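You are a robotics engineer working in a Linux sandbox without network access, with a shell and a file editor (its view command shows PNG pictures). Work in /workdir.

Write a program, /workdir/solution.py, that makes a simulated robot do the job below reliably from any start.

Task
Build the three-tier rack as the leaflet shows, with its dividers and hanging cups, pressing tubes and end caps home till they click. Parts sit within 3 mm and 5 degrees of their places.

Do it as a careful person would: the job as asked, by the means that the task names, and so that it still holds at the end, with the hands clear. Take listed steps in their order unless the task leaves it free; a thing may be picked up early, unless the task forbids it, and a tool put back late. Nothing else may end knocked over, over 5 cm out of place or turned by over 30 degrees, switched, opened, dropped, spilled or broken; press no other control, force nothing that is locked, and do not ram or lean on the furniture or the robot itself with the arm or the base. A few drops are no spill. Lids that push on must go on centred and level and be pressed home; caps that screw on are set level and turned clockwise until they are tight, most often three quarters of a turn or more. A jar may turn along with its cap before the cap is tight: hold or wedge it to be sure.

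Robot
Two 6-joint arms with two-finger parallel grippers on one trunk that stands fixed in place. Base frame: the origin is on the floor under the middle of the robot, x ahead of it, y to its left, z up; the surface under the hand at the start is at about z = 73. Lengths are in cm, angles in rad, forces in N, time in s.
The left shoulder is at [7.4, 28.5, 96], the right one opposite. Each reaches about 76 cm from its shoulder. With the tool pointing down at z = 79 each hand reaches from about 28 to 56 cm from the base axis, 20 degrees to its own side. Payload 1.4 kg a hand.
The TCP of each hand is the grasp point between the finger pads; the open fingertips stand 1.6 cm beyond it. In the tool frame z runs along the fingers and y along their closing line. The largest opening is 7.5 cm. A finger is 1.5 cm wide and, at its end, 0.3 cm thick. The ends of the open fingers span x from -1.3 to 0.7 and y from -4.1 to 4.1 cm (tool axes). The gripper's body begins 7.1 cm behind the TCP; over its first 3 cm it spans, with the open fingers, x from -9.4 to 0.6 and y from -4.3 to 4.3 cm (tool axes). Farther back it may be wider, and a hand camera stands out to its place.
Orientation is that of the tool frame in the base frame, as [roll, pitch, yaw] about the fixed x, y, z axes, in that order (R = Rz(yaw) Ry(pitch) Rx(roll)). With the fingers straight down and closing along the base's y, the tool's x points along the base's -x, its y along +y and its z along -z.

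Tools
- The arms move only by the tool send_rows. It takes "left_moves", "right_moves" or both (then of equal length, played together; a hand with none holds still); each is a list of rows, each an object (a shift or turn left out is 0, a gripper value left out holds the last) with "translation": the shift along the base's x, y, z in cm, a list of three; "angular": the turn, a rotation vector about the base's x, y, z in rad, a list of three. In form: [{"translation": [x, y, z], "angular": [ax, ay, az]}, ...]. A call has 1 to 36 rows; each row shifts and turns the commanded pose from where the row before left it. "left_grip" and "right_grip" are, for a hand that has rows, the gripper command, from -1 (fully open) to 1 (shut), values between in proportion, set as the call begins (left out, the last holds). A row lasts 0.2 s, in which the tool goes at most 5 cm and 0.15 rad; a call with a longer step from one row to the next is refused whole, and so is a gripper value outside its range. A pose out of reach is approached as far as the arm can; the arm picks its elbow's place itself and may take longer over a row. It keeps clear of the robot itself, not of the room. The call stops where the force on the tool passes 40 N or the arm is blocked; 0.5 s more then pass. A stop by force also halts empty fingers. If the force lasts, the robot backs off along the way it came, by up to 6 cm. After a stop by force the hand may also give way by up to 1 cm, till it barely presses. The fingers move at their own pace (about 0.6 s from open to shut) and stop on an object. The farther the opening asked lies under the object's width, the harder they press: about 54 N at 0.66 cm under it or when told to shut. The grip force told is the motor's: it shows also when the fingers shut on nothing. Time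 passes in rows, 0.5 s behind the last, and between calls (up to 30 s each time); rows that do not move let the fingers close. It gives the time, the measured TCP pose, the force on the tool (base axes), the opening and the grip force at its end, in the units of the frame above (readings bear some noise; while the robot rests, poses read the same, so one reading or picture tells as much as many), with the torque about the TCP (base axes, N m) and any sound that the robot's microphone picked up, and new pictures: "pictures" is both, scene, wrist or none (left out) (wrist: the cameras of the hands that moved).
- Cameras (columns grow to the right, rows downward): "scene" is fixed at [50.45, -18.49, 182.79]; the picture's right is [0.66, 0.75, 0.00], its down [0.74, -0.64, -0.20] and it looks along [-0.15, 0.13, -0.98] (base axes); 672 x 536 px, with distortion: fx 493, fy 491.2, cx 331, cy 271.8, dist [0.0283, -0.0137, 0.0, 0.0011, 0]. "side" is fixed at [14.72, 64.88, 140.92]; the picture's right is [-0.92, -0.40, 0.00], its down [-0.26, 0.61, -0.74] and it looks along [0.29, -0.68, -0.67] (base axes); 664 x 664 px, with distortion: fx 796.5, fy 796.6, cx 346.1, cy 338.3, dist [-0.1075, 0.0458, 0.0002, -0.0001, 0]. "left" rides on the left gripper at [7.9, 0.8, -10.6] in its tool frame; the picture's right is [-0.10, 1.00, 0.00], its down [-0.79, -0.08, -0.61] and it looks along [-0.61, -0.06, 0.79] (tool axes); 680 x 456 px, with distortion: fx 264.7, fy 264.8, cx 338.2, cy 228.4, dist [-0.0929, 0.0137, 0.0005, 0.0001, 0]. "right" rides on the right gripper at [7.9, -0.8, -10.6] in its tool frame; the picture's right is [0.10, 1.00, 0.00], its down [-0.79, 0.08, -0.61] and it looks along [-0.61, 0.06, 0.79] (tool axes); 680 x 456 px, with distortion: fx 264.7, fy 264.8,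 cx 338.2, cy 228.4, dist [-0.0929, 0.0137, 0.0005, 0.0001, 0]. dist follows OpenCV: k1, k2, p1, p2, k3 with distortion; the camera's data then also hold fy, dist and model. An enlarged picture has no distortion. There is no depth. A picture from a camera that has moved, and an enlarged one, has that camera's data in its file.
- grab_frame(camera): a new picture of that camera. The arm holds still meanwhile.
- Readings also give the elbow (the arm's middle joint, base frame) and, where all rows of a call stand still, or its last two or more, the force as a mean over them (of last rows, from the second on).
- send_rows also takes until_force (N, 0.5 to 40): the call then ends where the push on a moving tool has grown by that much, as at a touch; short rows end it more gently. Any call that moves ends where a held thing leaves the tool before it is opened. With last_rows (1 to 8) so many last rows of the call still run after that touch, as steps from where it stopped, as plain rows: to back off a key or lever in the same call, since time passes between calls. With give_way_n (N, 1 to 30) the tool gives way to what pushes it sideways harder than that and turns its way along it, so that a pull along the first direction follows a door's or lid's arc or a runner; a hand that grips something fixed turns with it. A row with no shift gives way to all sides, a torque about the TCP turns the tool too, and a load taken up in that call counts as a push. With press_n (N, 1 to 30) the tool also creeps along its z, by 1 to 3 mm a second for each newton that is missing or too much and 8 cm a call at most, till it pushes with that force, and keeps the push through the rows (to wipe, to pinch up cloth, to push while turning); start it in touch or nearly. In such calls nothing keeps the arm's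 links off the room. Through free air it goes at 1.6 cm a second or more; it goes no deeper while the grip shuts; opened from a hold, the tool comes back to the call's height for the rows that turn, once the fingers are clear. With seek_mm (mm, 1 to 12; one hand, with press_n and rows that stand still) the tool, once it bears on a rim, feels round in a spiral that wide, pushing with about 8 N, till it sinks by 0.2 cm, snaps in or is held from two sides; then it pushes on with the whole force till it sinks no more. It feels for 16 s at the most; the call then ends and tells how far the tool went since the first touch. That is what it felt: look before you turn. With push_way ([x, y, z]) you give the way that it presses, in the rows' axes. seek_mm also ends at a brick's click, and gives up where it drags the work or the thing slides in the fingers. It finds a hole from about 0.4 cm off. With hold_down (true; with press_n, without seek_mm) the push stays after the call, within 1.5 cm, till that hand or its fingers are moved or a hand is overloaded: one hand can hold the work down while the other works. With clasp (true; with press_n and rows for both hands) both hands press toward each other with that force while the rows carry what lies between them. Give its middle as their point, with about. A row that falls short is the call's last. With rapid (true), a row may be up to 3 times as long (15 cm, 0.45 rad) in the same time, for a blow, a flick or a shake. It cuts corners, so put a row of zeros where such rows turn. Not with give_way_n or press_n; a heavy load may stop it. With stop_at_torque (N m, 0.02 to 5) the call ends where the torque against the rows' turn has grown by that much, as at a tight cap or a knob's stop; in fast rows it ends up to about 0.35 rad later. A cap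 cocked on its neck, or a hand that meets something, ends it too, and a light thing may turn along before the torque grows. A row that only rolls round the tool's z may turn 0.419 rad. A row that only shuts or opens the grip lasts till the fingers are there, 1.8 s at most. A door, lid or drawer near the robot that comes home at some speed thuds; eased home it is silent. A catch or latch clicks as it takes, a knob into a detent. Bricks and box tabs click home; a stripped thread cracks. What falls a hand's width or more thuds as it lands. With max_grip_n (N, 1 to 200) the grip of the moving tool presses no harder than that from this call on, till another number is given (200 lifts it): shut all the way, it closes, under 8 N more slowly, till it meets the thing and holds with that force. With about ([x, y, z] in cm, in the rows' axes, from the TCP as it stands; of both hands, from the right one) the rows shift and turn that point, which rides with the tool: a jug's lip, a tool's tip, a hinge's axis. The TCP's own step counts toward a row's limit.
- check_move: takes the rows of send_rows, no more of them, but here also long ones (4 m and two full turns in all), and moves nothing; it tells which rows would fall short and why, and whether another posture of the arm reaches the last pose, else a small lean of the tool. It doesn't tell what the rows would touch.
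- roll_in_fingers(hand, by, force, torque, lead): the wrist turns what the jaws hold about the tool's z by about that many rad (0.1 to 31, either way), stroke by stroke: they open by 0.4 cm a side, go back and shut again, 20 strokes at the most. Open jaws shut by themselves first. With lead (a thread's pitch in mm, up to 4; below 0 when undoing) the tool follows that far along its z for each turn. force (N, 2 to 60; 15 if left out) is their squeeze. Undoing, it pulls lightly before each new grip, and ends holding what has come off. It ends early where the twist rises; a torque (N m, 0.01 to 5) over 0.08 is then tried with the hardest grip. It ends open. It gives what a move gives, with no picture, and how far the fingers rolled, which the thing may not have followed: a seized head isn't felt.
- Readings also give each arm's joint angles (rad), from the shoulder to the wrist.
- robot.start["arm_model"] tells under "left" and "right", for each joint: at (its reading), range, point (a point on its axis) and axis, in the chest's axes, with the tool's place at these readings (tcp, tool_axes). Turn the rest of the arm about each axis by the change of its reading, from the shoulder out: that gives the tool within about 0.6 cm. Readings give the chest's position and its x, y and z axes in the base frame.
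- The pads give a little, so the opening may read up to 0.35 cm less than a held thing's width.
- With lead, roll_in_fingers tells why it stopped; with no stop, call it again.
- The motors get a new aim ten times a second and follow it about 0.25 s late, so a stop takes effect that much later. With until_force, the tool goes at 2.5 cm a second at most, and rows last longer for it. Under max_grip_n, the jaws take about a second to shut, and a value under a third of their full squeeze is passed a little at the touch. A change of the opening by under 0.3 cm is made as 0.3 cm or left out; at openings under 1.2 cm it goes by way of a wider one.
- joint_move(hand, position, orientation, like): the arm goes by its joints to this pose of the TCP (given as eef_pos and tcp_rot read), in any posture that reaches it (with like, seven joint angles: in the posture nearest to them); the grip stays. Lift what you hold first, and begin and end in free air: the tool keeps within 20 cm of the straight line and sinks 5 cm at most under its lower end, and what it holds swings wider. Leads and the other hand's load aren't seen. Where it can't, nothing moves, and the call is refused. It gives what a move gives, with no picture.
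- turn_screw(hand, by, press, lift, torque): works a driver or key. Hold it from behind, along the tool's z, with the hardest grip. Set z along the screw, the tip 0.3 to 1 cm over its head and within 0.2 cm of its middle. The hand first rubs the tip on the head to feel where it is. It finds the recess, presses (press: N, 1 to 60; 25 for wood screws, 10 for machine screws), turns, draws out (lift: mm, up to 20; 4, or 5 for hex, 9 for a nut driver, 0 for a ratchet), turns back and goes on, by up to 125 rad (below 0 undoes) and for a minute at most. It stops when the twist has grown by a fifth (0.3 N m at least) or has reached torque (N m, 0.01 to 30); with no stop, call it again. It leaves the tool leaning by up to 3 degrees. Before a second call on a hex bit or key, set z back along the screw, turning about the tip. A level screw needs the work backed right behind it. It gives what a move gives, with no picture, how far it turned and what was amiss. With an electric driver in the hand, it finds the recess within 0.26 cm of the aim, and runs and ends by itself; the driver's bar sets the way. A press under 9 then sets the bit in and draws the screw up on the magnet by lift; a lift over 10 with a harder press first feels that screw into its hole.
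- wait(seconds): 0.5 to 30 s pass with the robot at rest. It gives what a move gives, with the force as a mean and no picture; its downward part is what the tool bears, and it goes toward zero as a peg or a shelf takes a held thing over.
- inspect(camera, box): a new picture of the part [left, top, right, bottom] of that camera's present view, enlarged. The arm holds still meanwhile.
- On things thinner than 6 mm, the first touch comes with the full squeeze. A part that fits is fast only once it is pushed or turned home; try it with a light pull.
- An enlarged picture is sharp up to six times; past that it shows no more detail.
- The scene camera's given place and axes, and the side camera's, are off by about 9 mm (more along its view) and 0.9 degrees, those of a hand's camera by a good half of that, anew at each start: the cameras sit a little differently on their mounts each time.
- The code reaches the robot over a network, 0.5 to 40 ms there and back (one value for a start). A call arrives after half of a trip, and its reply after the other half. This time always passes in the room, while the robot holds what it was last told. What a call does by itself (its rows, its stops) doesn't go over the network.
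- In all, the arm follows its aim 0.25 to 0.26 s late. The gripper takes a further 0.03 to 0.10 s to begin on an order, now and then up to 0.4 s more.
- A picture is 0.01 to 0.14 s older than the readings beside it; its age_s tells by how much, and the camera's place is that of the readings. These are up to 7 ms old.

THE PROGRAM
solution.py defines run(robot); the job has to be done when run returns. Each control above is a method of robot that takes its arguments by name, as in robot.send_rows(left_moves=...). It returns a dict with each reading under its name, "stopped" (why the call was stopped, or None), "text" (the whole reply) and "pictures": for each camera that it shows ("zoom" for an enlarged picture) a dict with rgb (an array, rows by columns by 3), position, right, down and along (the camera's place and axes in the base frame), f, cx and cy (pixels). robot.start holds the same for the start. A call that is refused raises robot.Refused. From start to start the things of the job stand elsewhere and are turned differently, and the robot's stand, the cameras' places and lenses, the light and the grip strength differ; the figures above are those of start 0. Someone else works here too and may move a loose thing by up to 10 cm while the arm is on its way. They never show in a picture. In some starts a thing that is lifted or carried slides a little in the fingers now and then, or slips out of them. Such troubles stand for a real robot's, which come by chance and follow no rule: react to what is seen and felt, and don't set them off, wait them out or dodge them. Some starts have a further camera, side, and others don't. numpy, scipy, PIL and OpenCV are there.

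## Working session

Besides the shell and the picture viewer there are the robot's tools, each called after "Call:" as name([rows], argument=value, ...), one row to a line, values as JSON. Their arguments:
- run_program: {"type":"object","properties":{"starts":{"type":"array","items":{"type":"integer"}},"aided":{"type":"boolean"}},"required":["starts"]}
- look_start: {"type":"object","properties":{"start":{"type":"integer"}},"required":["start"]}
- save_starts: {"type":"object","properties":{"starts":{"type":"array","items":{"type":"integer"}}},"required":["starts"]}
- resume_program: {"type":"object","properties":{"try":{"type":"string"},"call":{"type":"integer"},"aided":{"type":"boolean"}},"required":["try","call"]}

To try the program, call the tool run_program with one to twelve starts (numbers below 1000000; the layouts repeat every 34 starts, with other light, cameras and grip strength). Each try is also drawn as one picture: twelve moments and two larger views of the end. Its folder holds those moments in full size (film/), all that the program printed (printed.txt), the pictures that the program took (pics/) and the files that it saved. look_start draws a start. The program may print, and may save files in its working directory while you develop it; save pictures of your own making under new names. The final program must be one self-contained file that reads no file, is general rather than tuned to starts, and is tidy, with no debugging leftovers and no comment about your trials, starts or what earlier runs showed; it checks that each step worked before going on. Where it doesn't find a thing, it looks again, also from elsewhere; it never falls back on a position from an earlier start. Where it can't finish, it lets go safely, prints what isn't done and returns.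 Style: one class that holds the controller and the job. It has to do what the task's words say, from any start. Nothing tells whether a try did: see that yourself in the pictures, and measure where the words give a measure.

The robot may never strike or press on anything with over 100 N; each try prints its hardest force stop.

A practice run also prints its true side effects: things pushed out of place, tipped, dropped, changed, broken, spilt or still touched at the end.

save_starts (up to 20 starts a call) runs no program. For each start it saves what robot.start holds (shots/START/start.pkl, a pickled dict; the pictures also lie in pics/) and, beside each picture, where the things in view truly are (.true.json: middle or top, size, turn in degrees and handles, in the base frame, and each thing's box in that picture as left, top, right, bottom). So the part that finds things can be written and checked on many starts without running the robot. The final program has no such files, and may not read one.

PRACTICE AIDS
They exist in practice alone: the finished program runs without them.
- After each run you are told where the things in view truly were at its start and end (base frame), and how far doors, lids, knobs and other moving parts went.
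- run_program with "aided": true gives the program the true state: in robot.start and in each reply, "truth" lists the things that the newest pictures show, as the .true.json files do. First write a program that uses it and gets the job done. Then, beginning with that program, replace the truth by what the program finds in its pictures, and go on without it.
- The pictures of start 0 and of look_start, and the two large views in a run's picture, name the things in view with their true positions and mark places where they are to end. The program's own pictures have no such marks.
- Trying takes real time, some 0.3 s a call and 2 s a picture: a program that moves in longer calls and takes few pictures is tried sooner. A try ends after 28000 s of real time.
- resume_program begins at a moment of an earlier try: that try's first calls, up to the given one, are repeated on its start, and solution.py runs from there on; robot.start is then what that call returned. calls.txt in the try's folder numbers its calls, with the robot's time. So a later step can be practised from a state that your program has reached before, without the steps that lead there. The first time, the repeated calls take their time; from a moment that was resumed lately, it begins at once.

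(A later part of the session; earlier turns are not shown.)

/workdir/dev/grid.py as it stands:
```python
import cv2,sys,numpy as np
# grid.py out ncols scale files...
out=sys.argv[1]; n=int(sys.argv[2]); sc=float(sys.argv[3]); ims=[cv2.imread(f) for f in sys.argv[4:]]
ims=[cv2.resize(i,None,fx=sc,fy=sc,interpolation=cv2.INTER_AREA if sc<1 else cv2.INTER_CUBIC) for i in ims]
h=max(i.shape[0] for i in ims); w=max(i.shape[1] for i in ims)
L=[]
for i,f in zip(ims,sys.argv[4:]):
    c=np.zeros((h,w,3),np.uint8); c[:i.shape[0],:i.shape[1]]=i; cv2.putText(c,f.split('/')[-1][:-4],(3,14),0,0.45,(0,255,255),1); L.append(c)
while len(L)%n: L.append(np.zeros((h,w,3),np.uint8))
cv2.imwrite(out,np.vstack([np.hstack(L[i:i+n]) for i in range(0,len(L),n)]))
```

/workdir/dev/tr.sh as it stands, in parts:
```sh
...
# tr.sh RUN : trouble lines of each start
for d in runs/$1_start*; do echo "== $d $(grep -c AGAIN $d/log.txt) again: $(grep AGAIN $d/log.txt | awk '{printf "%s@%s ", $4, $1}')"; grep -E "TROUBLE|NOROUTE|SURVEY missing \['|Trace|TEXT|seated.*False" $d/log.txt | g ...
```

```bash
cd /workdir && grep -h "TROUBLE" runs/02[4-9]_*/log.txt runs/030_*/log.txt runs/032_start21[3-9]/log.txt runs/032_start22*/log.txt | sed -E 's/^ *[0-9]+ +[0-9]+ //' | cut -c1-90 | sort | uniq -c | sort -rn | head -30; ls -d runs/02[4-9]_* runs/030_* runs/032_* | wc -l; grep "not where it was" runs/02[4-9]_*/log.txt runs/030_*/log.txt runs/032_*/log.txt | cut -c6-120; grep -c "" /dev/null; grep -E "fit (left|right) .* tray" runs/02[6-9]_*/log.txt runs/030_*/log.txt runs/032_*/log.txt | awk '$3<60 && $11<0.6' | cut -c6-110 | head -40
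```

```text
     14 TROUBLE no grasp takes the cap to its place
      9 TROUBLE RuntimeError('the cup is not where it was')
      7 TROUBLE the right arm was stopped (stopped in row 4 (right hand): the arm was blocked (han
      7 TROUBLE no cap is to be found
      7 TROUBLE no blue tube is to be found
      7 TROUBLE RuntimeError('no grasp takes the cup to its place')
      6 TROUBLE the pink tray is not where it was
      5 TROUBLE the fingers do not get to the cup
      5 TROUBLE the cup sits 0.2 cm beside its place
      4 TROUBLE the cap is not where it was
      4 TROUBLE something is in the cap's way
      4 TROUBLE no grasp takes the white tube to its place
      4 TROUBLE RuntimeError('no grasp takes the white tube to its place')
      3 TROUBLE the fingers missed the cap
      3 TROUBLE the cup is not where it was
      3 TROUBLE the cap does not show in the fingers
      2 TROUBLE the white tube is not where it was
      2 TROUBLE the fingers do not get to the cap
      2 TROUBLE the cup is not where it was put
      2 TROUBLE the cup does not sit in its place
      2 TROUBLE the blue tube does not show in the fingers
      2 TROUBLE no grasp takes the cup to its place
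      2 TROUBLE RuntimeError('the cream tray is not where it was')
      2 TROUBLE RuntimeError('no white tube is to be found')
      1 TROUBLE the white tube does not go in
      1 TROUBLE the right arm was stopped (stopped in row 9 (right hand): the held thing left the 
      1 TROUBLE the right arm was stopped (stopped in row 6 (right hand): the held thing left the 
      1 TROUBLE the right arm was stopped (stopped in row 5 (right hand): the held thing left the 
      1 TROUBLE the right arm was stopped (out of reach)
      1 TROUBLE the left arm was stopped (out of reach)
72
024_start94/log.txt: 709  1005 TROUBLE the cup is not where it was
025_start114/log.txt: 786  1069 TROUBLE the cap is not where it was
025_start129/log.txt: 505   668 TROUBLE the pink tray is not where it was
025_start129/log.txt: 512   677 TROUBLE the pink tray is not where it was
025_start129/log.txt: 519   685 TROUBLE the pink tray is not where it was
025_start129/log.txt: 526   694 TROUBLE the pink tray is not where it was
025_start129/log.txt: 533   702 TROUBLE the pink tray is not where it was
025_start129/log.txt: 540   710 TROUBLE the pink tray is not where it was
025_start133/log.txt: 742   935 TROUBLE the cap is not where it was
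026_start129/log.txt: 686   922 TROUBLE the cup is not where it was
026_start133/log.txt: 184   167 TROUBLE the cup is not where it was put
026_start137/log.txt: 345   346 TROUBLE the white tube is not where it was
026_start137/log.txt: 555   553 TROUBLE the white tube is not where it was
026_start156/log.txt:  80   108 TROUBLE the cup is not where it was put
029_start508/log.txt:  51    62 TROUBLE the cup is not where it was
029_start513/log.txt: 615   862 TROUBLE the cap is not where it was
029_start535/log.txt: 723   929 TROUBLE the cap is not where it was
030_start201/log.txt: 741   996 TROUBLE RuntimeError('the cup is not where it was')
030_start202/log.txt: 100   126 TROUBLE RuntimeError('the cup is not where it was')
030_start203/log.txt: 106   112 TROUBLE RuntimeError('the cap is not where it was')
030_start203/log.txt: 900  1146 TROUBLE RuntimeError('the cup is not where it was')
030_start203/log.txt: 929  1187 TROUBLE RuntimeError('the cup is not where it was')
030_start203/log.txt: 999  1277 TROUBLE RuntimeError('the cup is not where it was')
030_start203/log.txt:1025  1311 TROUBLE RuntimeError('the cup is not where it was')
030_start203/log.txt:1046  1340 TROUBLE RuntimeError('the cup is not where it was')
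030_start206/log.txt: 709   969 TROUBLE RuntimeError('the cup is not where it was')
032_start212/log.txt: 432   254 TROUBLE RuntimeError('the cream tray is not where it was')
032_start212/log.txt: 450   278 TROUBLE RuntimeError('the cream tray is not where it was')
032_start212/log.txt: 690   565 TROUBLE RuntimeError('the white tube is not where it was')
032_start212/log.txt: 753   610 TROUBLE RuntimeError('the white tube is not where it was')
032_start212/log.txt: 785   638 TROUBLE RuntimeError('the white tube is not where it was')
032_start215/log.txt: 613   529 TROUBLE RuntimeError('the white tube is not where it was')
032_start216/log.txt: 110   167 TROUBLE RuntimeError('the cream tray is not where it was')
032_start216/log.txt: 731  1028 TROUBLE RuntimeError('the cup is not where it was')
032_start220/log.txt:  82   108 TROUBLE RuntimeError('the cup is not where it was put')
032_start220/log.txt: 109   151 TROUBLE RuntimeError('the cream tray is not where it was')
0
032_start212/log.txt:  93    25    fit right pink tray n 593 q 0.35 s 1.8 blur 31.1 [ 2.461 -1.645 -0.369
032_start212/log.txt:  93    25    fit right pink tray n 774 q 0.50 s 2.2 blur 31.3 [ 1.726 -1.588 -0.277
032_start212/log.txt:  93    25    fit right pink tray n 749 q 0.43 s 3.3 blur 34.9 [ 1.984  1.331 -0.158
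032_start212/log.txt:  93    25    fit right pink tray n 758 q 0.41 s 3.5 blur 34.3 [ 1.111 -3.386 -0.122
032_start212/log.txt:  94    25    fit right pink tray n 665 q 0.52 s 3.5 blur 22.5 [ 4.804  0.465 -0.491
032_start212/log.txt:  94    25    fit right pink tray n 753 q 0.38 s 1.1 blur 23.4 [-1.058  0.449  0.467
032_start212/log.txt:  94    25    fit right pink tray n 757 q 0.44 s 2.7 blur 27.8 [ 2.395  1.7    0.038
032_start212/log.txt:  94    25    fit right pink tray n 752 q 0.43 s 2.1 blur 24.9 [-1.937  1.252 -0.263
032_start212/log.txt:  95    25    fit right pink tray n 741 q 0.45 s 2.4 blur 23.2 [ 2.11   1.885 -0.581
032_start212/log.txt:  95    25    fit right pink tray n 799 q 0.41 s 2.8 blur 27.9 [ 2.838  5.153 -0.751
032_start212/log.txt:  95    25    fit right pink tray n 766 q 0.42 s 1.0 blur 25.0 [-0.415 -0.177 -0.235
032_start212/log.txt:  95    25    fit right pink tray n 774 q 0.33 s 1.7 blur 25.8 [ 1.832  0.11   0.967
032_start212/log.txt:  96    25    fit right cream tray n 779 q 0.44 s 1.5 blur 27.5 [-0.488 -0.088 -0.92
032_start212/log.txt:  96    25    fit right cream tray n 740 q 0.46 s 1.5 blur 28.7 [ 0.074  0.773 -1.26
032_start212/log.txt:  96    25    fit right cream tray n 739 q 0.52 s 2.4 blur 28.8 [-0.218  2.294 -0.37
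032_start212/log.txt:  96    25    fit right cream tray n 777 q 0.48 s 1.9 blur 27.1 [-0.466  1.233 -0.85
032_start212/log.txt:  97    25    fit right cream tray n 751 q 0.57 s 2.8 blur 43.4 [ 3.829 -0.369  2.86
032_start212/log.txt:  97    25    fit right cream tray n 755 q 0.59 s 2.4 blur 45.0 [ 2.651  0.139  2.89
032_start212/log.txt:  97    25    fit right cream tray n 781 q 0.59 s 2.7 blur 41.4 [ 1.015 -0.519  2.93
032_start212/log.txt: 124    38    fit right green tray n 638 q 0.46 s 1.6 blur 26.4 [-1.738 -0.117 -1.19
032_start212/log.txt: 124    38    fit right green tray n 759 q 0.34 s 1.4 blur 27.3 [-1.45  -1.148 -1.11
032_start212/log.txt: 124    38    fit right green tray n 776 q 0.39 s 5.1 blur 28.0 [-0.305 -1.787  1.62
032_start212/log.txt: 124    38    fit right green tray n 756 q 0.37 s 1.5 blur 28.2 [-0.332 -0.53  -0.78
032_start212/log.txt: 125    38    fit right green tray n 661 q 0.25 s 2.0 blur 10.4 [ 1.37   0.062  0.31
032_start212/log.txt: 125    38    fit right green tray n 787 q 0.26 s 5.1 blur 9.7 [ 3.257 -2.818  2.393
032_start212/log.txt: 125    38    fit right green tray n 801 q 0.18 s 3.5 blur 15.0 [ 0.44  -2.123 -0.38
032_start212/log.txt: 125    38    fit right green tray n 513 q 0.25 s 3.3 blur 8.6 [ 1.882  0.689  1.656
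032_start212/log.txt: 126    38    fit right pink tray n 780 q 0.25 s 1.3 blur 14.4 [ 0.092  0.316 -0.152
032_start212/log.txt: 126    38    fit right pink tray n 746 q 0.30 s 2.0 blur 13.7 [-1.485  0.167 -0.12 
032_start212/log.txt: 126    38    fit right pink tray n 787 q 0.29 s 1.9 blur 13.7 [-0.313  0.392 -0.821
032_start212/log.txt: 126    38    fit right pink tray n 758 q 0.34 s 2.6 blur 13.1 [ 0.121 -0.123 -0.678
032_start212/log.txt: 179    59    fit right green tray n 341 q 0.49 s 1.9 blur 16.6 [ 0.478 -0.193 -0.74
032_start212/log.txt: 179    59    fit right green tray n 363 q 0.42 s 3.0 blur 15.4 [-1.159 -0.065 -0.56
032_start212/log.txt: 179    59    fit right green tray n 446 q 0.32 s 3.8 blur 22.2 [ 0.045  0.78   0.52
032_start212/log.txt: 179    59    fit right green tray n 343 q 0.36 s 3.9 blur 14.6 [-0.296 -0.808 -0.61
032_start212/log.txt: 180    59    fit right pink tray n 368 q 0.38 s 1.3 blur 11.9 [ 0.131  0.084  0.241
032_start212/log.txt: 180    59    fit right pink tray n 221 q 0.55 s 1.7 blur 12.9 [-0.29  -0.769  0.136
032_start212/log.txt: 180    59    fit right pink tray n 358 q 0.40 s 1.0 blur 10.7 [-0.229 -0.457 -0.086
032_start212/log.txt: 180    59    fit right pink tray n 309 q 0.31 s 2.8 blur 12.7 [ 0.954 -0.234  0.406
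032_start214/log.txt:  41    45    fit right cream tray n 759 q 0.24 s 1.0 blur 9.4 [ 0.019  0.039  0.445
```

```bash
cd /workdir && for s in 214 215 220; do echo == $s; grep -E "TROUBLE|PICK (cup|cream|cap)|SURVEY|locate (cream|cup|holder|white)|AGAIN|REGRIP" runs/032_start$s/log.txt | awk '$1>38' | cut -c1-170 | head -22; done; grep -E "fit (left|right) .* tray" runs/02[6-9]_*/log.txt runs/030_*/log.txt runs/032_start21[3-9]/log.txt runs/032_start22*/log.txt | awk '$3<60 && $11<0.6' | cut -c6-110 | head -20
```

```text
== 214
  44    54 SURVEY missing []
  44    54 PICK cup left [30.277  9.641 77.333] z [-0.002 -0.    -1.   ] strain 0.127 cost 0.439 w 5.0 to [39.558 18.101 73.534 -0.     0.    -1.416]
  65    88 PICK cup left [31.102 19.256 77.324] z [-0.066 -0.161 -0.985] strain 0.0 cost 0.128 w 5.0 to [31.449 16.241 73.529  0.     0.    -1.458]
  83   114 PICK cream tray left [51.27  19.632 76.57 ] z [ 0.174  0.018 -0.985] strain 0.0 cost 0.258 w 0.25 to [34.    -1.119 73.534 -0.     0.     1.571]
 123   158 AGAIN divider [0.19  0.165]
 202   254 AGAIN white tube [0. 0.]
 254   323 AGAIN white tube [0. 0.]
 294   373 AGAIN white tube [0. 0.]
 303   382 AGAIN white tube [0. 0.]
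 322   396 AGAIN white tube [0. 0.]
 618   800 PICK cap right [ 44.583 -16.577  77.139] z [ 0.041  0.641 -0.766] strain 0.0 cost 1.598 w 2.1 to [ 37.809   7.402 101.742   0.002   0.009   1.029]
 650   848 PICK cap right [ 44.273 -21.191  77.133] z [ 0.041  0.641 -0.766] strain 0.0 cost 1.346 w 2.1 to [ 29.88    7.466 101.813   0.      0.007   0.505]
 683   898 PICK cap right [ 43.793 -25.797  77.12 ] z [ 0.204  0.611 -0.765] strain 0.0 cost 1.241 w 2.1 to [ 37.434 -10.873 101.778  -0.001   0.008  -0.028]
 709   933 PICK cap right [ 43.372 -30.506  77.066] z [ 0.186  0.615 -0.766] strain 0.0 cost 1.462 w 2.1 to [ 29.151 -10.54  101.94   -0.      0.009   1.264]
 740   971 PICK cup left [29.527 15.892 77.698] z [ 0.032 -0.499 -0.866] strain 0.0 cost 1.138 w 0.25 to [26.398 -5.487 97.305 -0.009  0.003 -1.596]
 796  1044 PICK cup left [37.628 17.539 77.681] z [ 0.064 -0.497 -0.865] strain 0.0 cost 1.223 w 0.25 to [26.574  2.47  97.26  -0.012  0.004 -1.603]
== 215
  52    52 locate holder [ 50.589 -29.894  74.36 ] 0.368 0.031 [ 0.4   -0.583 -0.607 -0.255]
  53    52 locate holder [51.372 27.736 74.36 ] 0.373 0.078 [ 0.449 -0.71   0.027 -0.017]
  54    52 locate holder [55.394  7.816 74.36 ] 0.335 -0.671 [-0.477 -0.234 -0.492 -0.336]
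  55    52 locate holder [54.94  -8.597 74.36 ] 0.14 -0.56 [-0.589 -0.652 -0.42  -0.532]
  62    52 locate white tube [49.569 32.599 74.26 ] 0.309 -0.267 [ 0.041 -0.237 -0.263  0.025]
  63    52 locate white tube [ 56.041 -46.482  74.26 ] 0.53 0.945 [1.47  1.46  1.475 1.461]
  64    52 locate white tube [49.679 27.4   74.26 ] 0.297 -0.221 [ 0.1    0.091 -0.306 -0.174]
  65    52 locate white tube [ 41.585 -43.987  74.26 ] 0.275 -0.901 [-0.626 -0.624 -0.835 -0.738]
  66    52 locate white tube [ 53.242 -46.541  74.26 ] 0.314 -0.647 [-0.713 -0.562 -0.3   -0.338]
  67    52 locate white tube [ 38.377 -43.655  74.26 ] 0.294 -0.885 [-0.575 -0.622 -0.84  -0.866]
  71    63 locate holder [57.745 29.071 74.36 ] 0.325 -0.2 [0.191 0.117 0.134 0.211]
  72    63 locate holder [ 52.53  -27.052  74.36 ] 0.829 -0.025 [0.804 0.347 0.065 0.804]
  74    63 locate holder [58.15  29.103 74.352] 0.292 -0.206 [0.057 0.167 0.033 0.158]
  75    63 locate holder [ 63.672 -24.393  74.352] 0.586 -0.034 [ 0.569 -0.344 -0.272 -0.566]
  76    63 locate holder [ 54.941 -27.776  74.352] 0.87 0.019 [0.889 0.449 0.348 0.213]
  77    63 locate holder [ 57.057 -33.333  74.352] 0.818 0.001 [0.38  0.819 0.152 0.274]
  78    63 locate holder [ 56.381 -20.145  74.352] 0.611 -0.151 [0.46  0.455 0.217 0.241]
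  79    63 locate holder [ 55.2   -40.174  74.352] 0.268 0.331 [ 0.134 -0.009  0.09   0.599]
  80    63 locate white tube [54.264 37.924 74.252] 0.596 0.16 [ 0.047  0.044 -0.199  0.687]
  81    63 locate white tube [54.348 33.925 74.252] 0.274 -0.023 [0.23  0.203 0.252 0.143]
  82    63 locate white tube [32.257 -0.145 74.252] 0.268 -0.801 [-0.832 -0.512 -0.894 -0.659]
  83    63 locate white tube [ 53.371 -14.906  74.252] 0.381 -0.665 [-0.26  -0.201 -0.322 -0.238]
== 220
  45    52 SURVEY missing []
  45    52 PICK cup right [38.667  8.207 77.326] z [-0.145  0.098 -0.985] strain 0.001 cost 1.11 w 5.0 to [ 53.6   -12.67   73.531   0.      0.     -1.54 ]
  65    85 PICK cup right [ 38.56  -10.731  77.174] z [-0.052  0.641 -0.766] strain 0.0 cost 0.378 w 5.0 to [59.013 -4.475 73.444 -0.    -0.    -0.357]
  82   108 TROUBLE RuntimeError('the cup is not where it was put')
  86   116 locate cup [57.103 -6.495 75.888] 0.861 0.271 [ 0.389 -0.005  0.442  0.354  1.101  0.596  0.596  0.535  0.635  0.59   0.687  0.674  0.745  0.707  0.76   0.138 
  86   116 PICK cup right [ 51.974 -13.348  77.826] z [-0.019  0.499 -0.866] strain 0.0 cost 0.663 w 0.25 to [ 60.311 -14.883  73.467   0.      0.     -2.416]
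 105   143 PICK cream tray left [54.258 14.993 76.454] z [ 0.34  -0.027 -0.94 ] strain 0.0 cost 0.442 w 0.25 to [38.061 -1.409 73.467 -0.     0.    -1.571]
 109   151 TROUBLE RuntimeError('the cream tray is not where it was')
 115   164 locate cream tray [55.604  3.106 75.279] 0.914 0.941 [1.803 0.575 1.802 0.704]
 115   164 PICK cream tray right [46.857  3.361 76.439] z [ 0.026  0.499 -0.866] strain 0.0 cost 0.435 w 0.25 to [38.036 -1.412 73.48  -0.    -0.     1.571]
 221   312 AGAIN white tube [0. 0.]
 289   413 AGAIN white tube [0. 0.]
 301   424 AGAIN white tube [0. 0.]
 343   484 AGAIN white tube [0. 0.]
 611   852 PICK cap right [ 50.952 -22.716  76.805] z [ 0.766 -0.01  -0.642] strain 0.0 cost 1.75 w 2.1 to [ 41.859   7.949 101.527  -0.001   0.012   0.244]
 644   903 PICK cap right [ 51.101 -27.018  76.911] z [ 0.551 -0.33  -0.767] strain 0.0 cost 1.406 w 2.1 to [ 33.822   7.994 101.632   0.002   0.011   0.507]
 673   941 PICK cap right [ 51.124 -31.516  76.922] z [ 0.445 -0.463 -0.767] strain 0.0 cost 1.226 w 2.1 to [ 41.583 -10.082 101.568  -0.      0.011  -0.017]
 703   978 PICK cap right [ 51.333 -35.958  76.934] z [ 0.154 -0.626 -0.765] strain 0.0 cost 1.357 w 2.1 to [ 33.534  -9.961 101.661  -0.      0.011  -0.019]
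 733  1014 PICK cup right [ 58.51  -14.413  77.451] z [ 0.377  0.328 -0.866] strain 0.0 cost 1.429 w 0.25 to [30.413 -4.907 97.072 -0.009  0.01  -1.593]
 773  1067 PICK cup right [57.532 -9.172 76.142] z [ 0.169  0.699 -0.695] strain 0.0 cost 3.485 w 5.0 to [ 37.968 -38.886  73.193   0.     -0.      2.498]
 792  1097 PICK cup right [ 38.063 -37.231  77.443] z [ 0.394 -0.308 -0.866] strain 0.0 cost 1.278 w 0.25 to [30.589  3.121 97.076 -0.01   0.01  -1.589]
032_start214/log.txt:  41    45    fit right cream tray n 759 q 0.24 s 1.0 blur 9.4 [ 0.019  0.039  0.445
032_start216/log.txt:  39    42    fit right cream tray n 718 q 0.23 s 2.7 blur 7.1 [ 0.548  0.237  0.835
032_start220/log.txt:  42    43    fit right cream tray n 775 q 0.32 s 2.0 blur 7.9 [-0.349  0.806  0.401
```

```bash
cd /workdir && grep -E "TROUBLE|PICK (white|blue)|SURVEY|locate (holder|divider h)|unpack|AGAIN|REGRIP" runs/032_start215/log.txt | cut -c1-190 | awk '!/locate/ || $9+0>0.6 || $10+0>0.6 || $1<36' | head -60; python3 dev/grid.py /tmp/g.png 2 1 $(ls runs/032_start215/pics/*scene.png | head -2 | tail -1) runs/032_start215/ov/0072.jpg
```

```text
  14    10 locate holder [ 40.547 -29.34   74.418] 0.978 0.52 [ 1.497  1.493  1.498 -0.262]
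  15    10 unpack {'white tube': array([-0.043, -0.04 , -0.002,  0.012]), 'blue tube': array([-0.368, -0.364, -0.379, -0.381]), 'cap': array([1.325, 1.363, 1.359, 1.28 ])}
  16    10 locate holder [ 50.674 -29.184  74.421] 0.364 0.017 [ 0.38  -0.648 -0.557 -0.182]
  17    10 locate holder [51.508 28.444 74.421] 0.346 0.067 [ 0.41  -0.57  -0.004  0.036]
  18    10 locate holder [40.75  26.226 74.421] 0.408 -0.043 [ 0.365 -0.132 -0.134 -0.537]
  19    10 locate holder [55.512  8.521 74.421] 0.35 -0.706 [-0.546 -0.268 -0.576 -0.398]
  20    10 locate holder [54.987 -5.092 74.421] 0.067 -0.607 [-0.602 -0.652 -0.534 -0.54 ]
  21    10 locate divider holder [41.102 28.634 74.321] 0.897 0.918 [1.789 0.316 0.311 0.167]
  22    10 unpack {'divider': array([1.38 , 1.351, 1.388, 1.361])}
  72    63 locate holder [ 52.53  -27.052  74.36 ] 0.829 -0.025 [0.804 0.347 0.065 0.804]
  73    63 unpack {'white tube': array([0.261, 0.295, 0.305, 0.223]), 'blue tube': array([1.104, 1.184, 1.15 , 1.06 ]), 'cap': array([0., 0., 0., 0.])}
  76    63 locate holder [ 54.941 -27.776  74.352] 0.87 0.019 [0.889 0.449 0.348 0.213]
  77    63 locate holder [ 57.057 -33.333  74.352] 0.818 0.001 [0.38  0.819 0.152 0.274]
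  78    63 locate holder [ 56.381 -20.145  74.352] 0.611 -0.151 [0.46  0.455 0.217 0.241]
  96    72 locate holder [ 63.769 -30.019  74.36 ] 0.685 0.224 [ 0.756 -0.185  0.328  0.325]
  97    72 unpack {'white tube': array([0.468, 0.304, 0.358, 0.45 ]), 'blue tube': array([0., 0., 0., 0.]), 'cap': array([0., 0., 0., 0.])}
 111    81 locate holder [57.203 16.262 74.363] 0.478 0.72 [0.855 0.857 0.4   1.043]
 123    86 locate holder [57.928 19.878 74.363] 0.304 0.698 [0.83  0.376 0.673 0.485]
 125    86 locate holder [ 44.406 -41.617  74.363] 0.396 0.738 [1.134 0.66  0.135 0.747]
 152   101 unpack {'white tube': array([0.497, 0.355, 0.434, 0.157]), 'blue tube': array([0., 0., 0., 0.]), 'cap': array([0., 0., 0., 0.])}
 170   109 unpack {'white tube': array([0.   , 0.   , 0.   , 0.154]), 'blue tube': array([0., 0., 0., 0.]), 'cap': array([0., 0., 0., 0.])}
 188   118 SURVEY missing ['white tube', 'white tube', 'white tube', 'holder']
 188   118 TROUBLE RuntimeError('no white tube is to be found')
 209   141 locate holder [ 55.363 -29.048  74.358] 0.941 -0.024 [0.853 0.751 0.276 0.918]
 211   141 unpack {'white tube': array([0.194, 0.269, 0.389, 0.426]), 'blue tube': array([0., 0., 0., 0.]), 'cap': array([0., 0., 0., 0.])}
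 223   150 locate holder [ 57.406 -11.024  74.362] 0.66 -0.482 [ 0.174  0.266 -0.463 -0.385]
 225   150 locate holder [ 47.957 -19.593  74.362] 0.635 -0.34 [ 0.305  0.018  0.005 -0.053]
 226   150 locate holder [ 54.413 -22.679  74.362] 0.688 -0.328 [0.36  0.022 0.151 0.041]
 249   167 locate holder [ 45.593 -21.636  74.362] 0.717 -0.396 [0.127 0.512 0.108 0.1  ]
 251   167 locate holder [ 36.501 -27.799  74.362] 0.893 0.0 [-0.028  0.893  0.133]
 306   196 locate holder [ 53.141 -41.105  74.362] 0.227 0.663 [ 0.713  0.43  -0.099  0.503]
 312   196 TROUBLE RuntimeError('no white tube is to be found')
 332   222 locate holder [ 55.334 -29.464  74.362] 0.812 -0.046 [0.766 0.296 0.605 0.1  ]
 349   231 locate holder [ 56.605 -33.442  74.362] 0.895 -0.878 [0.418 0.094 0.142 0.039]
 389   257 locate holder [59.158 25.413 74.362] 0.402 0.612 [0.68  0.317 0.62  0.184]
 392   257 unpack {'white tube': array([0.944, 1.225, 1.264, 1.33 ]), 'blue tube': array([0., 0., 0., 0.]), 'cap': array([0., 0., 0., 0.])}
 505   388 PICK white tube left [51.785 21.022 83.532] z [ 0.091 -0.329 -0.94 ] strain 0.0 cost 0.2 w 1.6 to [37.937 -9.805 77.071 -0.001  0.002 -0.787]
 535   420 PICK white tube left [51.42  25.722 83.55 ] z [ 0.088 -0.331 -0.94 ] strain 0.0 cost 0.201 w 1.6 to [29.927 -9.73  77.11  -0.003  0.    -1.837]
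 566   465 PICK white tube left [51.303 30.292 83.568] z [ 0.175 -0.002 -0.985] strain 0.0 cost 0.128 w 1.6 to [37.865  8.16  77.059 -0.004  0.001 -1.574]
 593   502 TROUBLE RuntimeError('no grasp takes the white tube to its place')
 593   502 TROUBLE RuntimeError('no grasp takes the white tube to its place')
 593   502 TROUBLE RuntimeError('no grasp takes the white tube to its place')
 593   502 TROUBLE RuntimeError('no grasp takes the white tube to its place')
 610   524 unpack {'white tube': array([0.603, 0.098, 0.417, 1.342])}
 610   524 PICK white tube left [51.178 21.187 83.526] z [-0.002 -0.173 -0.985] strain 0.0 cost 0.439 w 1.6 to [29.775  8.225 77.084 -0.006  0.003 -2.358]
 613   529 TROUBLE RuntimeError('the white tube is not where it was')
 630   545 unpack {'white tube': array([0.   , 0.244, 0.5  , 1.065])}
 630   545 PICK white tube left [51.239 34.91  83.533] z [ 0.173 -0.001 -0.985] strain 0.0 cost 0.055 w 1.6 to [29.763  8.241 77.085 -0.006  0.003 -2.358]
 726   673 PICK blue tube right [ 50.76  -23.226  80.922] z [ 0.131 -0.485 -0.865] strain 0.0 cost 0.314 w 1.6 to [37.782  8.365 90.585  0.002  0.006  0.787]
 761   728 PICK blue tube right [ 50.9   -27.798  80.917] z [ 0.13  -0.486 -0.864] strain 0.0 cost 0.184 w 1.6 to [29.797  8.249 90.633  0.002  0.005  0.528]
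 795   778 PICK blue tube right [ 50.841 -32.391  80.934] z [ 0.13  -0.486 -0.864] strain 0.0 cost 0.184 w 1.6 to [37.769 -9.716 90.576  0.002  0.005 -0.   ]
 824   812 PICK blue tube right [ 50.745 -37.142  80.978] z [ 0.341 -0.002 -0.94 ] strain 0.0 cost 0.147 w 1.6 to [29.832 -9.799 90.626  0.004  0.004  0.79 ]
 849   840 AGAIN blue tube [0. 0.]
```

View /tmp/g.png

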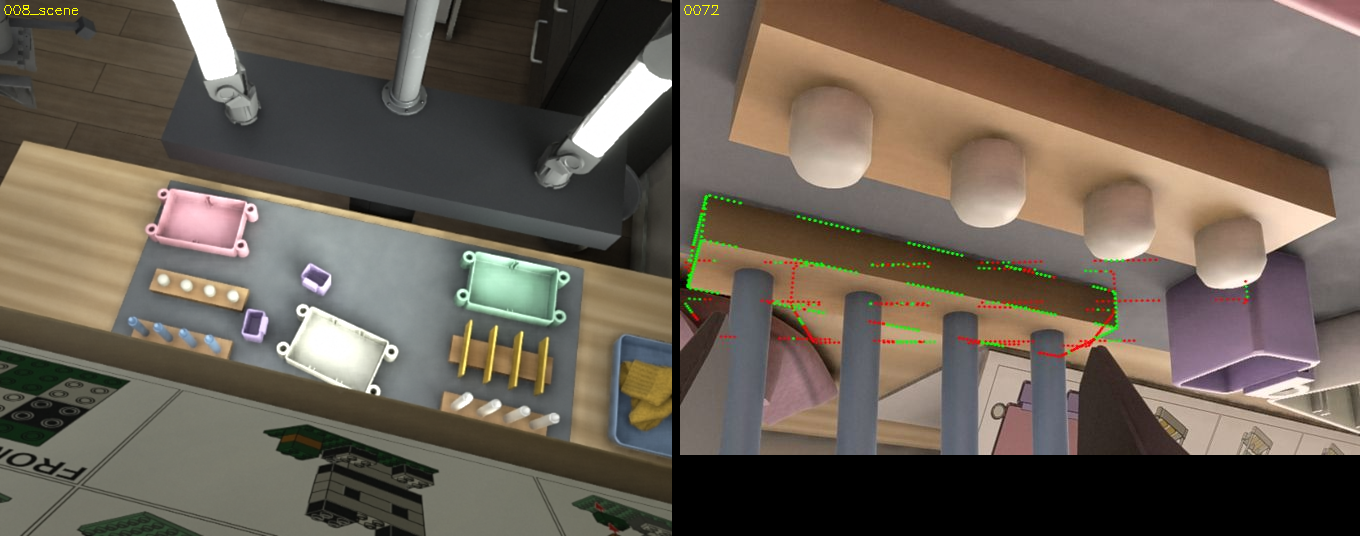

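```bash
cd /workdir && grep -E "locate (holder|white)|unpack" runs/032_start215/log.txt | awk '$1>100 && $1<190' | cut -c1-130 | head -50; ls runs/032_start215/pics | grep -E "left.png|right.png" | head -30 | tr '\n' ' '
```

```text
 101    72 locate white tube [54.31  35.106 74.263] 0.938 -0.54 [ 0.479  0.38  -0.366  0.496]
 102    72 locate white tube [18.668 -1.644 74.263] 0.655 -0.731 [ 0.16   0.135 -0.399 -0.482]
 103    72 locate white tube [ 52.16  -15.35   74.263] 0.587 -0.594 [-0.007 -0.243]
 104    72 locate white tube [ 18.968 -16.041  74.263] 0.468 0.936 [0.106 0.072 1.17  1.148]
 105    72 locate white tube [18.818 -8.843 74.263] 0.619 -0.749 [-0.008 -0.002 -0.266 -0.377]
 106    72 locate white tube [ 50.761 -44.185  74.263] 0.38 -0.808 [-0.415 -0.452 -0.497 -0.444]
 110    81 locate holder [ 55.787 -11.774  74.363] 0.463 -0.204 [-0.373  0.296  0.032  0.075]
 111    81 locate holder [57.203 16.262 74.363] 0.478 0.72 [0.855 0.857 0.4   1.043]
 112    81 locate holder [57.528  0.665 74.363] 0.287 -0.398 [-0.368 -0.069 -0.012 -0.139]
 113    81 locate holder [ 44.397 -41.217  74.363] 0.393 0.359 [0.675 0.752 0.549 0.694]
 114    81 locate white tube [ 49.519 -42.211  74.263] 0.41 -0.896 [-0.134 -0.15  -0.818 -0.599]
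 115    81 locate white tube [ 43.912 -41.927  74.263] 0.137 0.14 [0.257 0.126 0.215]
 116    81 locate white tube [ 46.32  -42.277  74.263] 0.574 -0.389 [ 0.212 -0.634  0.126 -0.62 ]
 117    81 locate white tube [53.585 12.286 74.263] 0.961 0.981 [-0.036 -0.11   1.925  1.874]
 118    81 locate white tube [ 35.114 -42.111  74.263] 0.595 -0.606 [-0.071 -0.01   0.036 -0.702]
 122    86 locate holder [ 55.403 -12.582  74.363] 0.565 -0.274 [-0.067  0.291 -0.009 -0.215]
 123    86 locate holder [57.928 19.878 74.363] 0.304 0.698 [0.83  0.376 0.673 0.485]
 124    86 locate holder [56.087 31.442 74.363] 0.326 0.206 [ 0.208  0.5    0.268 -0.089]
 125    86 locate holder [ 44.406 -41.617  74.363] 0.396 0.738 [1.134 0.66  0.135 0.747]
 126    86 locate white tube [46.428 48.545 74.263] 0.669 -0.869 [-0.375 -0.174 -0.162 -0.284]
 127    86 locate white tube [54.418 29.907 74.263] 0.509 -0.65 [ 0.096  0.158 -0.368 -0.396]
 128    86 locate white tube [53.169 13.077 74.263] 0.486 -0.757 [-0.09  -0.048 -0.636 -0.533]
 129    86 locate white tube [54.318 34.706 74.263] 0.496 -0.483 [ 0.271  0.086 -0.441 -0.261]
 130    86 locate white tube [54.618 39.513 74.263] 0.412 -0.612 [ 0.013  0.089 -0.415 -0.623]
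 131    86 locate white tube [53.818 20.292 74.263] 0.494 -0.989 [-0.782 -0.313 -0.232 -0.682]
 135    94 locate holder [ 57.286 -26.145  74.363] 0.456 -0.393 [-0.043  0.062  0.016  0.057]
 136    94 locate holder [52.621 24.968 74.363] 0.4 0.324 [0.488 0.718 0.258 0.37 ]
 137    94 locate holder [59.411 25.51  74.363] 0.407 0.465 [0.627 0.439 0.873 0.795]
 138    94 locate holder [58.22   5.881 74.363] 0.439 -0.656 [-0.021 -0.028 -0.031 -0.329]
 139    94 locate holder [59.694 31.117 74.363] 0.311 0.305 [0.18  0.484 0.442 0.616]
 140    94 locate holder [52.871 32.175 74.363] 0.488 -0.096 [0.015 0.328 0.17  0.438]
 141    94 locate white tube [40.455 47.22  74.263] 0.415 -0.932 [-0.411 -0.471 -0.286 -0.616]
 142    94 locate white tube [52.744 14.269 74.263] 0.552 -0.593 [-0.116  0.058 -0.099 -0.113]
 143    94 locate white tube [44.054 47.295 74.263] 0.348 -0.845 [-0.531 -0.45  -0.108 -0.082]
 144    94 locate white tube [ 46.703 -41.469  74.263] 0.37 -0.184 [ 0.229 -0.043  0.21  -0.026]
 145    94 locate white tube [ 44.295 -41.119  74.263] 0.5 0.927 [1.409 1.381]
 146    94 locate white tube [ 48.711 -41.827  74.263] 0.547 -0.706 [ 0.296  0.314  0.177 -0.146]
 150   101 locate holder [ 55.837 -14.173  74.363] 0.459 0.015 [0.088 0.084 0.473 0.119]
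 151   101 locate holder [56.128 10.238 74.363] 0.601 0.431 [ 1.025  0.955 -0.02   0.379]
 152   101 unpack {'white tube': array([0.497, 0.355, 0.434, 0.157]), 'blue tube': array([0., 0., 0., 0.]), 'cap': array([0., 0., 
 153   101 locate holder [52.879 31.775 74.363] 0.393 0.278 [0.413 0.085 0.441 0.671]
 154   101 locate holder [58.453 33.092 74.363] 0.243 0.512 [0.054 0.399 0.755 0.116]
 155   101 locate white tube [52.774 11.903 74.268] 0.524 -0.845 [-0.291 -0.173 -0.286 -0.206]
 156   101 locate white tube [50.389 29.856 74.268] 0.866 -0.831 [ 0.008  0.006 -0.037  0.035]
 157   101 locate white tube [49.19  29.831 74.268] 0.841 -0.827 [-0.074 -0.064 -0.004  0.015]
 158   101 locate white tube [49.989 29.848 74.268] 0.826 -0.83 [-0.038 -0.103 -0.06   0.004]
 159   101 locate white tube [49.59  29.839 74.268] 0.867 -0.818 [-0.011  0.017 -0.061  0.062]
 160   101 locate white tube [50.295 34.255 74.268] 0.747 -0.828 [-0.087 -0.094 -0.422 -0.061]
 164   109 locate holder [59.818 23.957 74.368] 0.323 0.358 [0.266 0.485 0.248 0.658]
 165   109 locate holder [54.39  15.839 74.368] 0.355 0.355 [0.651 0.252 0.486 0.176]
000_left.png 000_right.png 001_left.png 002_right.png 079_right.png 104_right.png 121_right.png 133_right.png 148_left.png 164_left.png 179_left.png 196_left.png 226_right.png 242_right.png 256_right.png 270_right.png 282_left.png 298_left.png 310_left.png 325_left.png 356_right.png 372_right.png 388_right.png 402_right.png 416_left.png 649_right.png 669_right.png 
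```

```bash
cd /workdir && python3 dev/grid.py /tmp/g.png 2 1 runs/032_start215/pics/{148,164,179,196}_left.png
```

```text
(no output)
```

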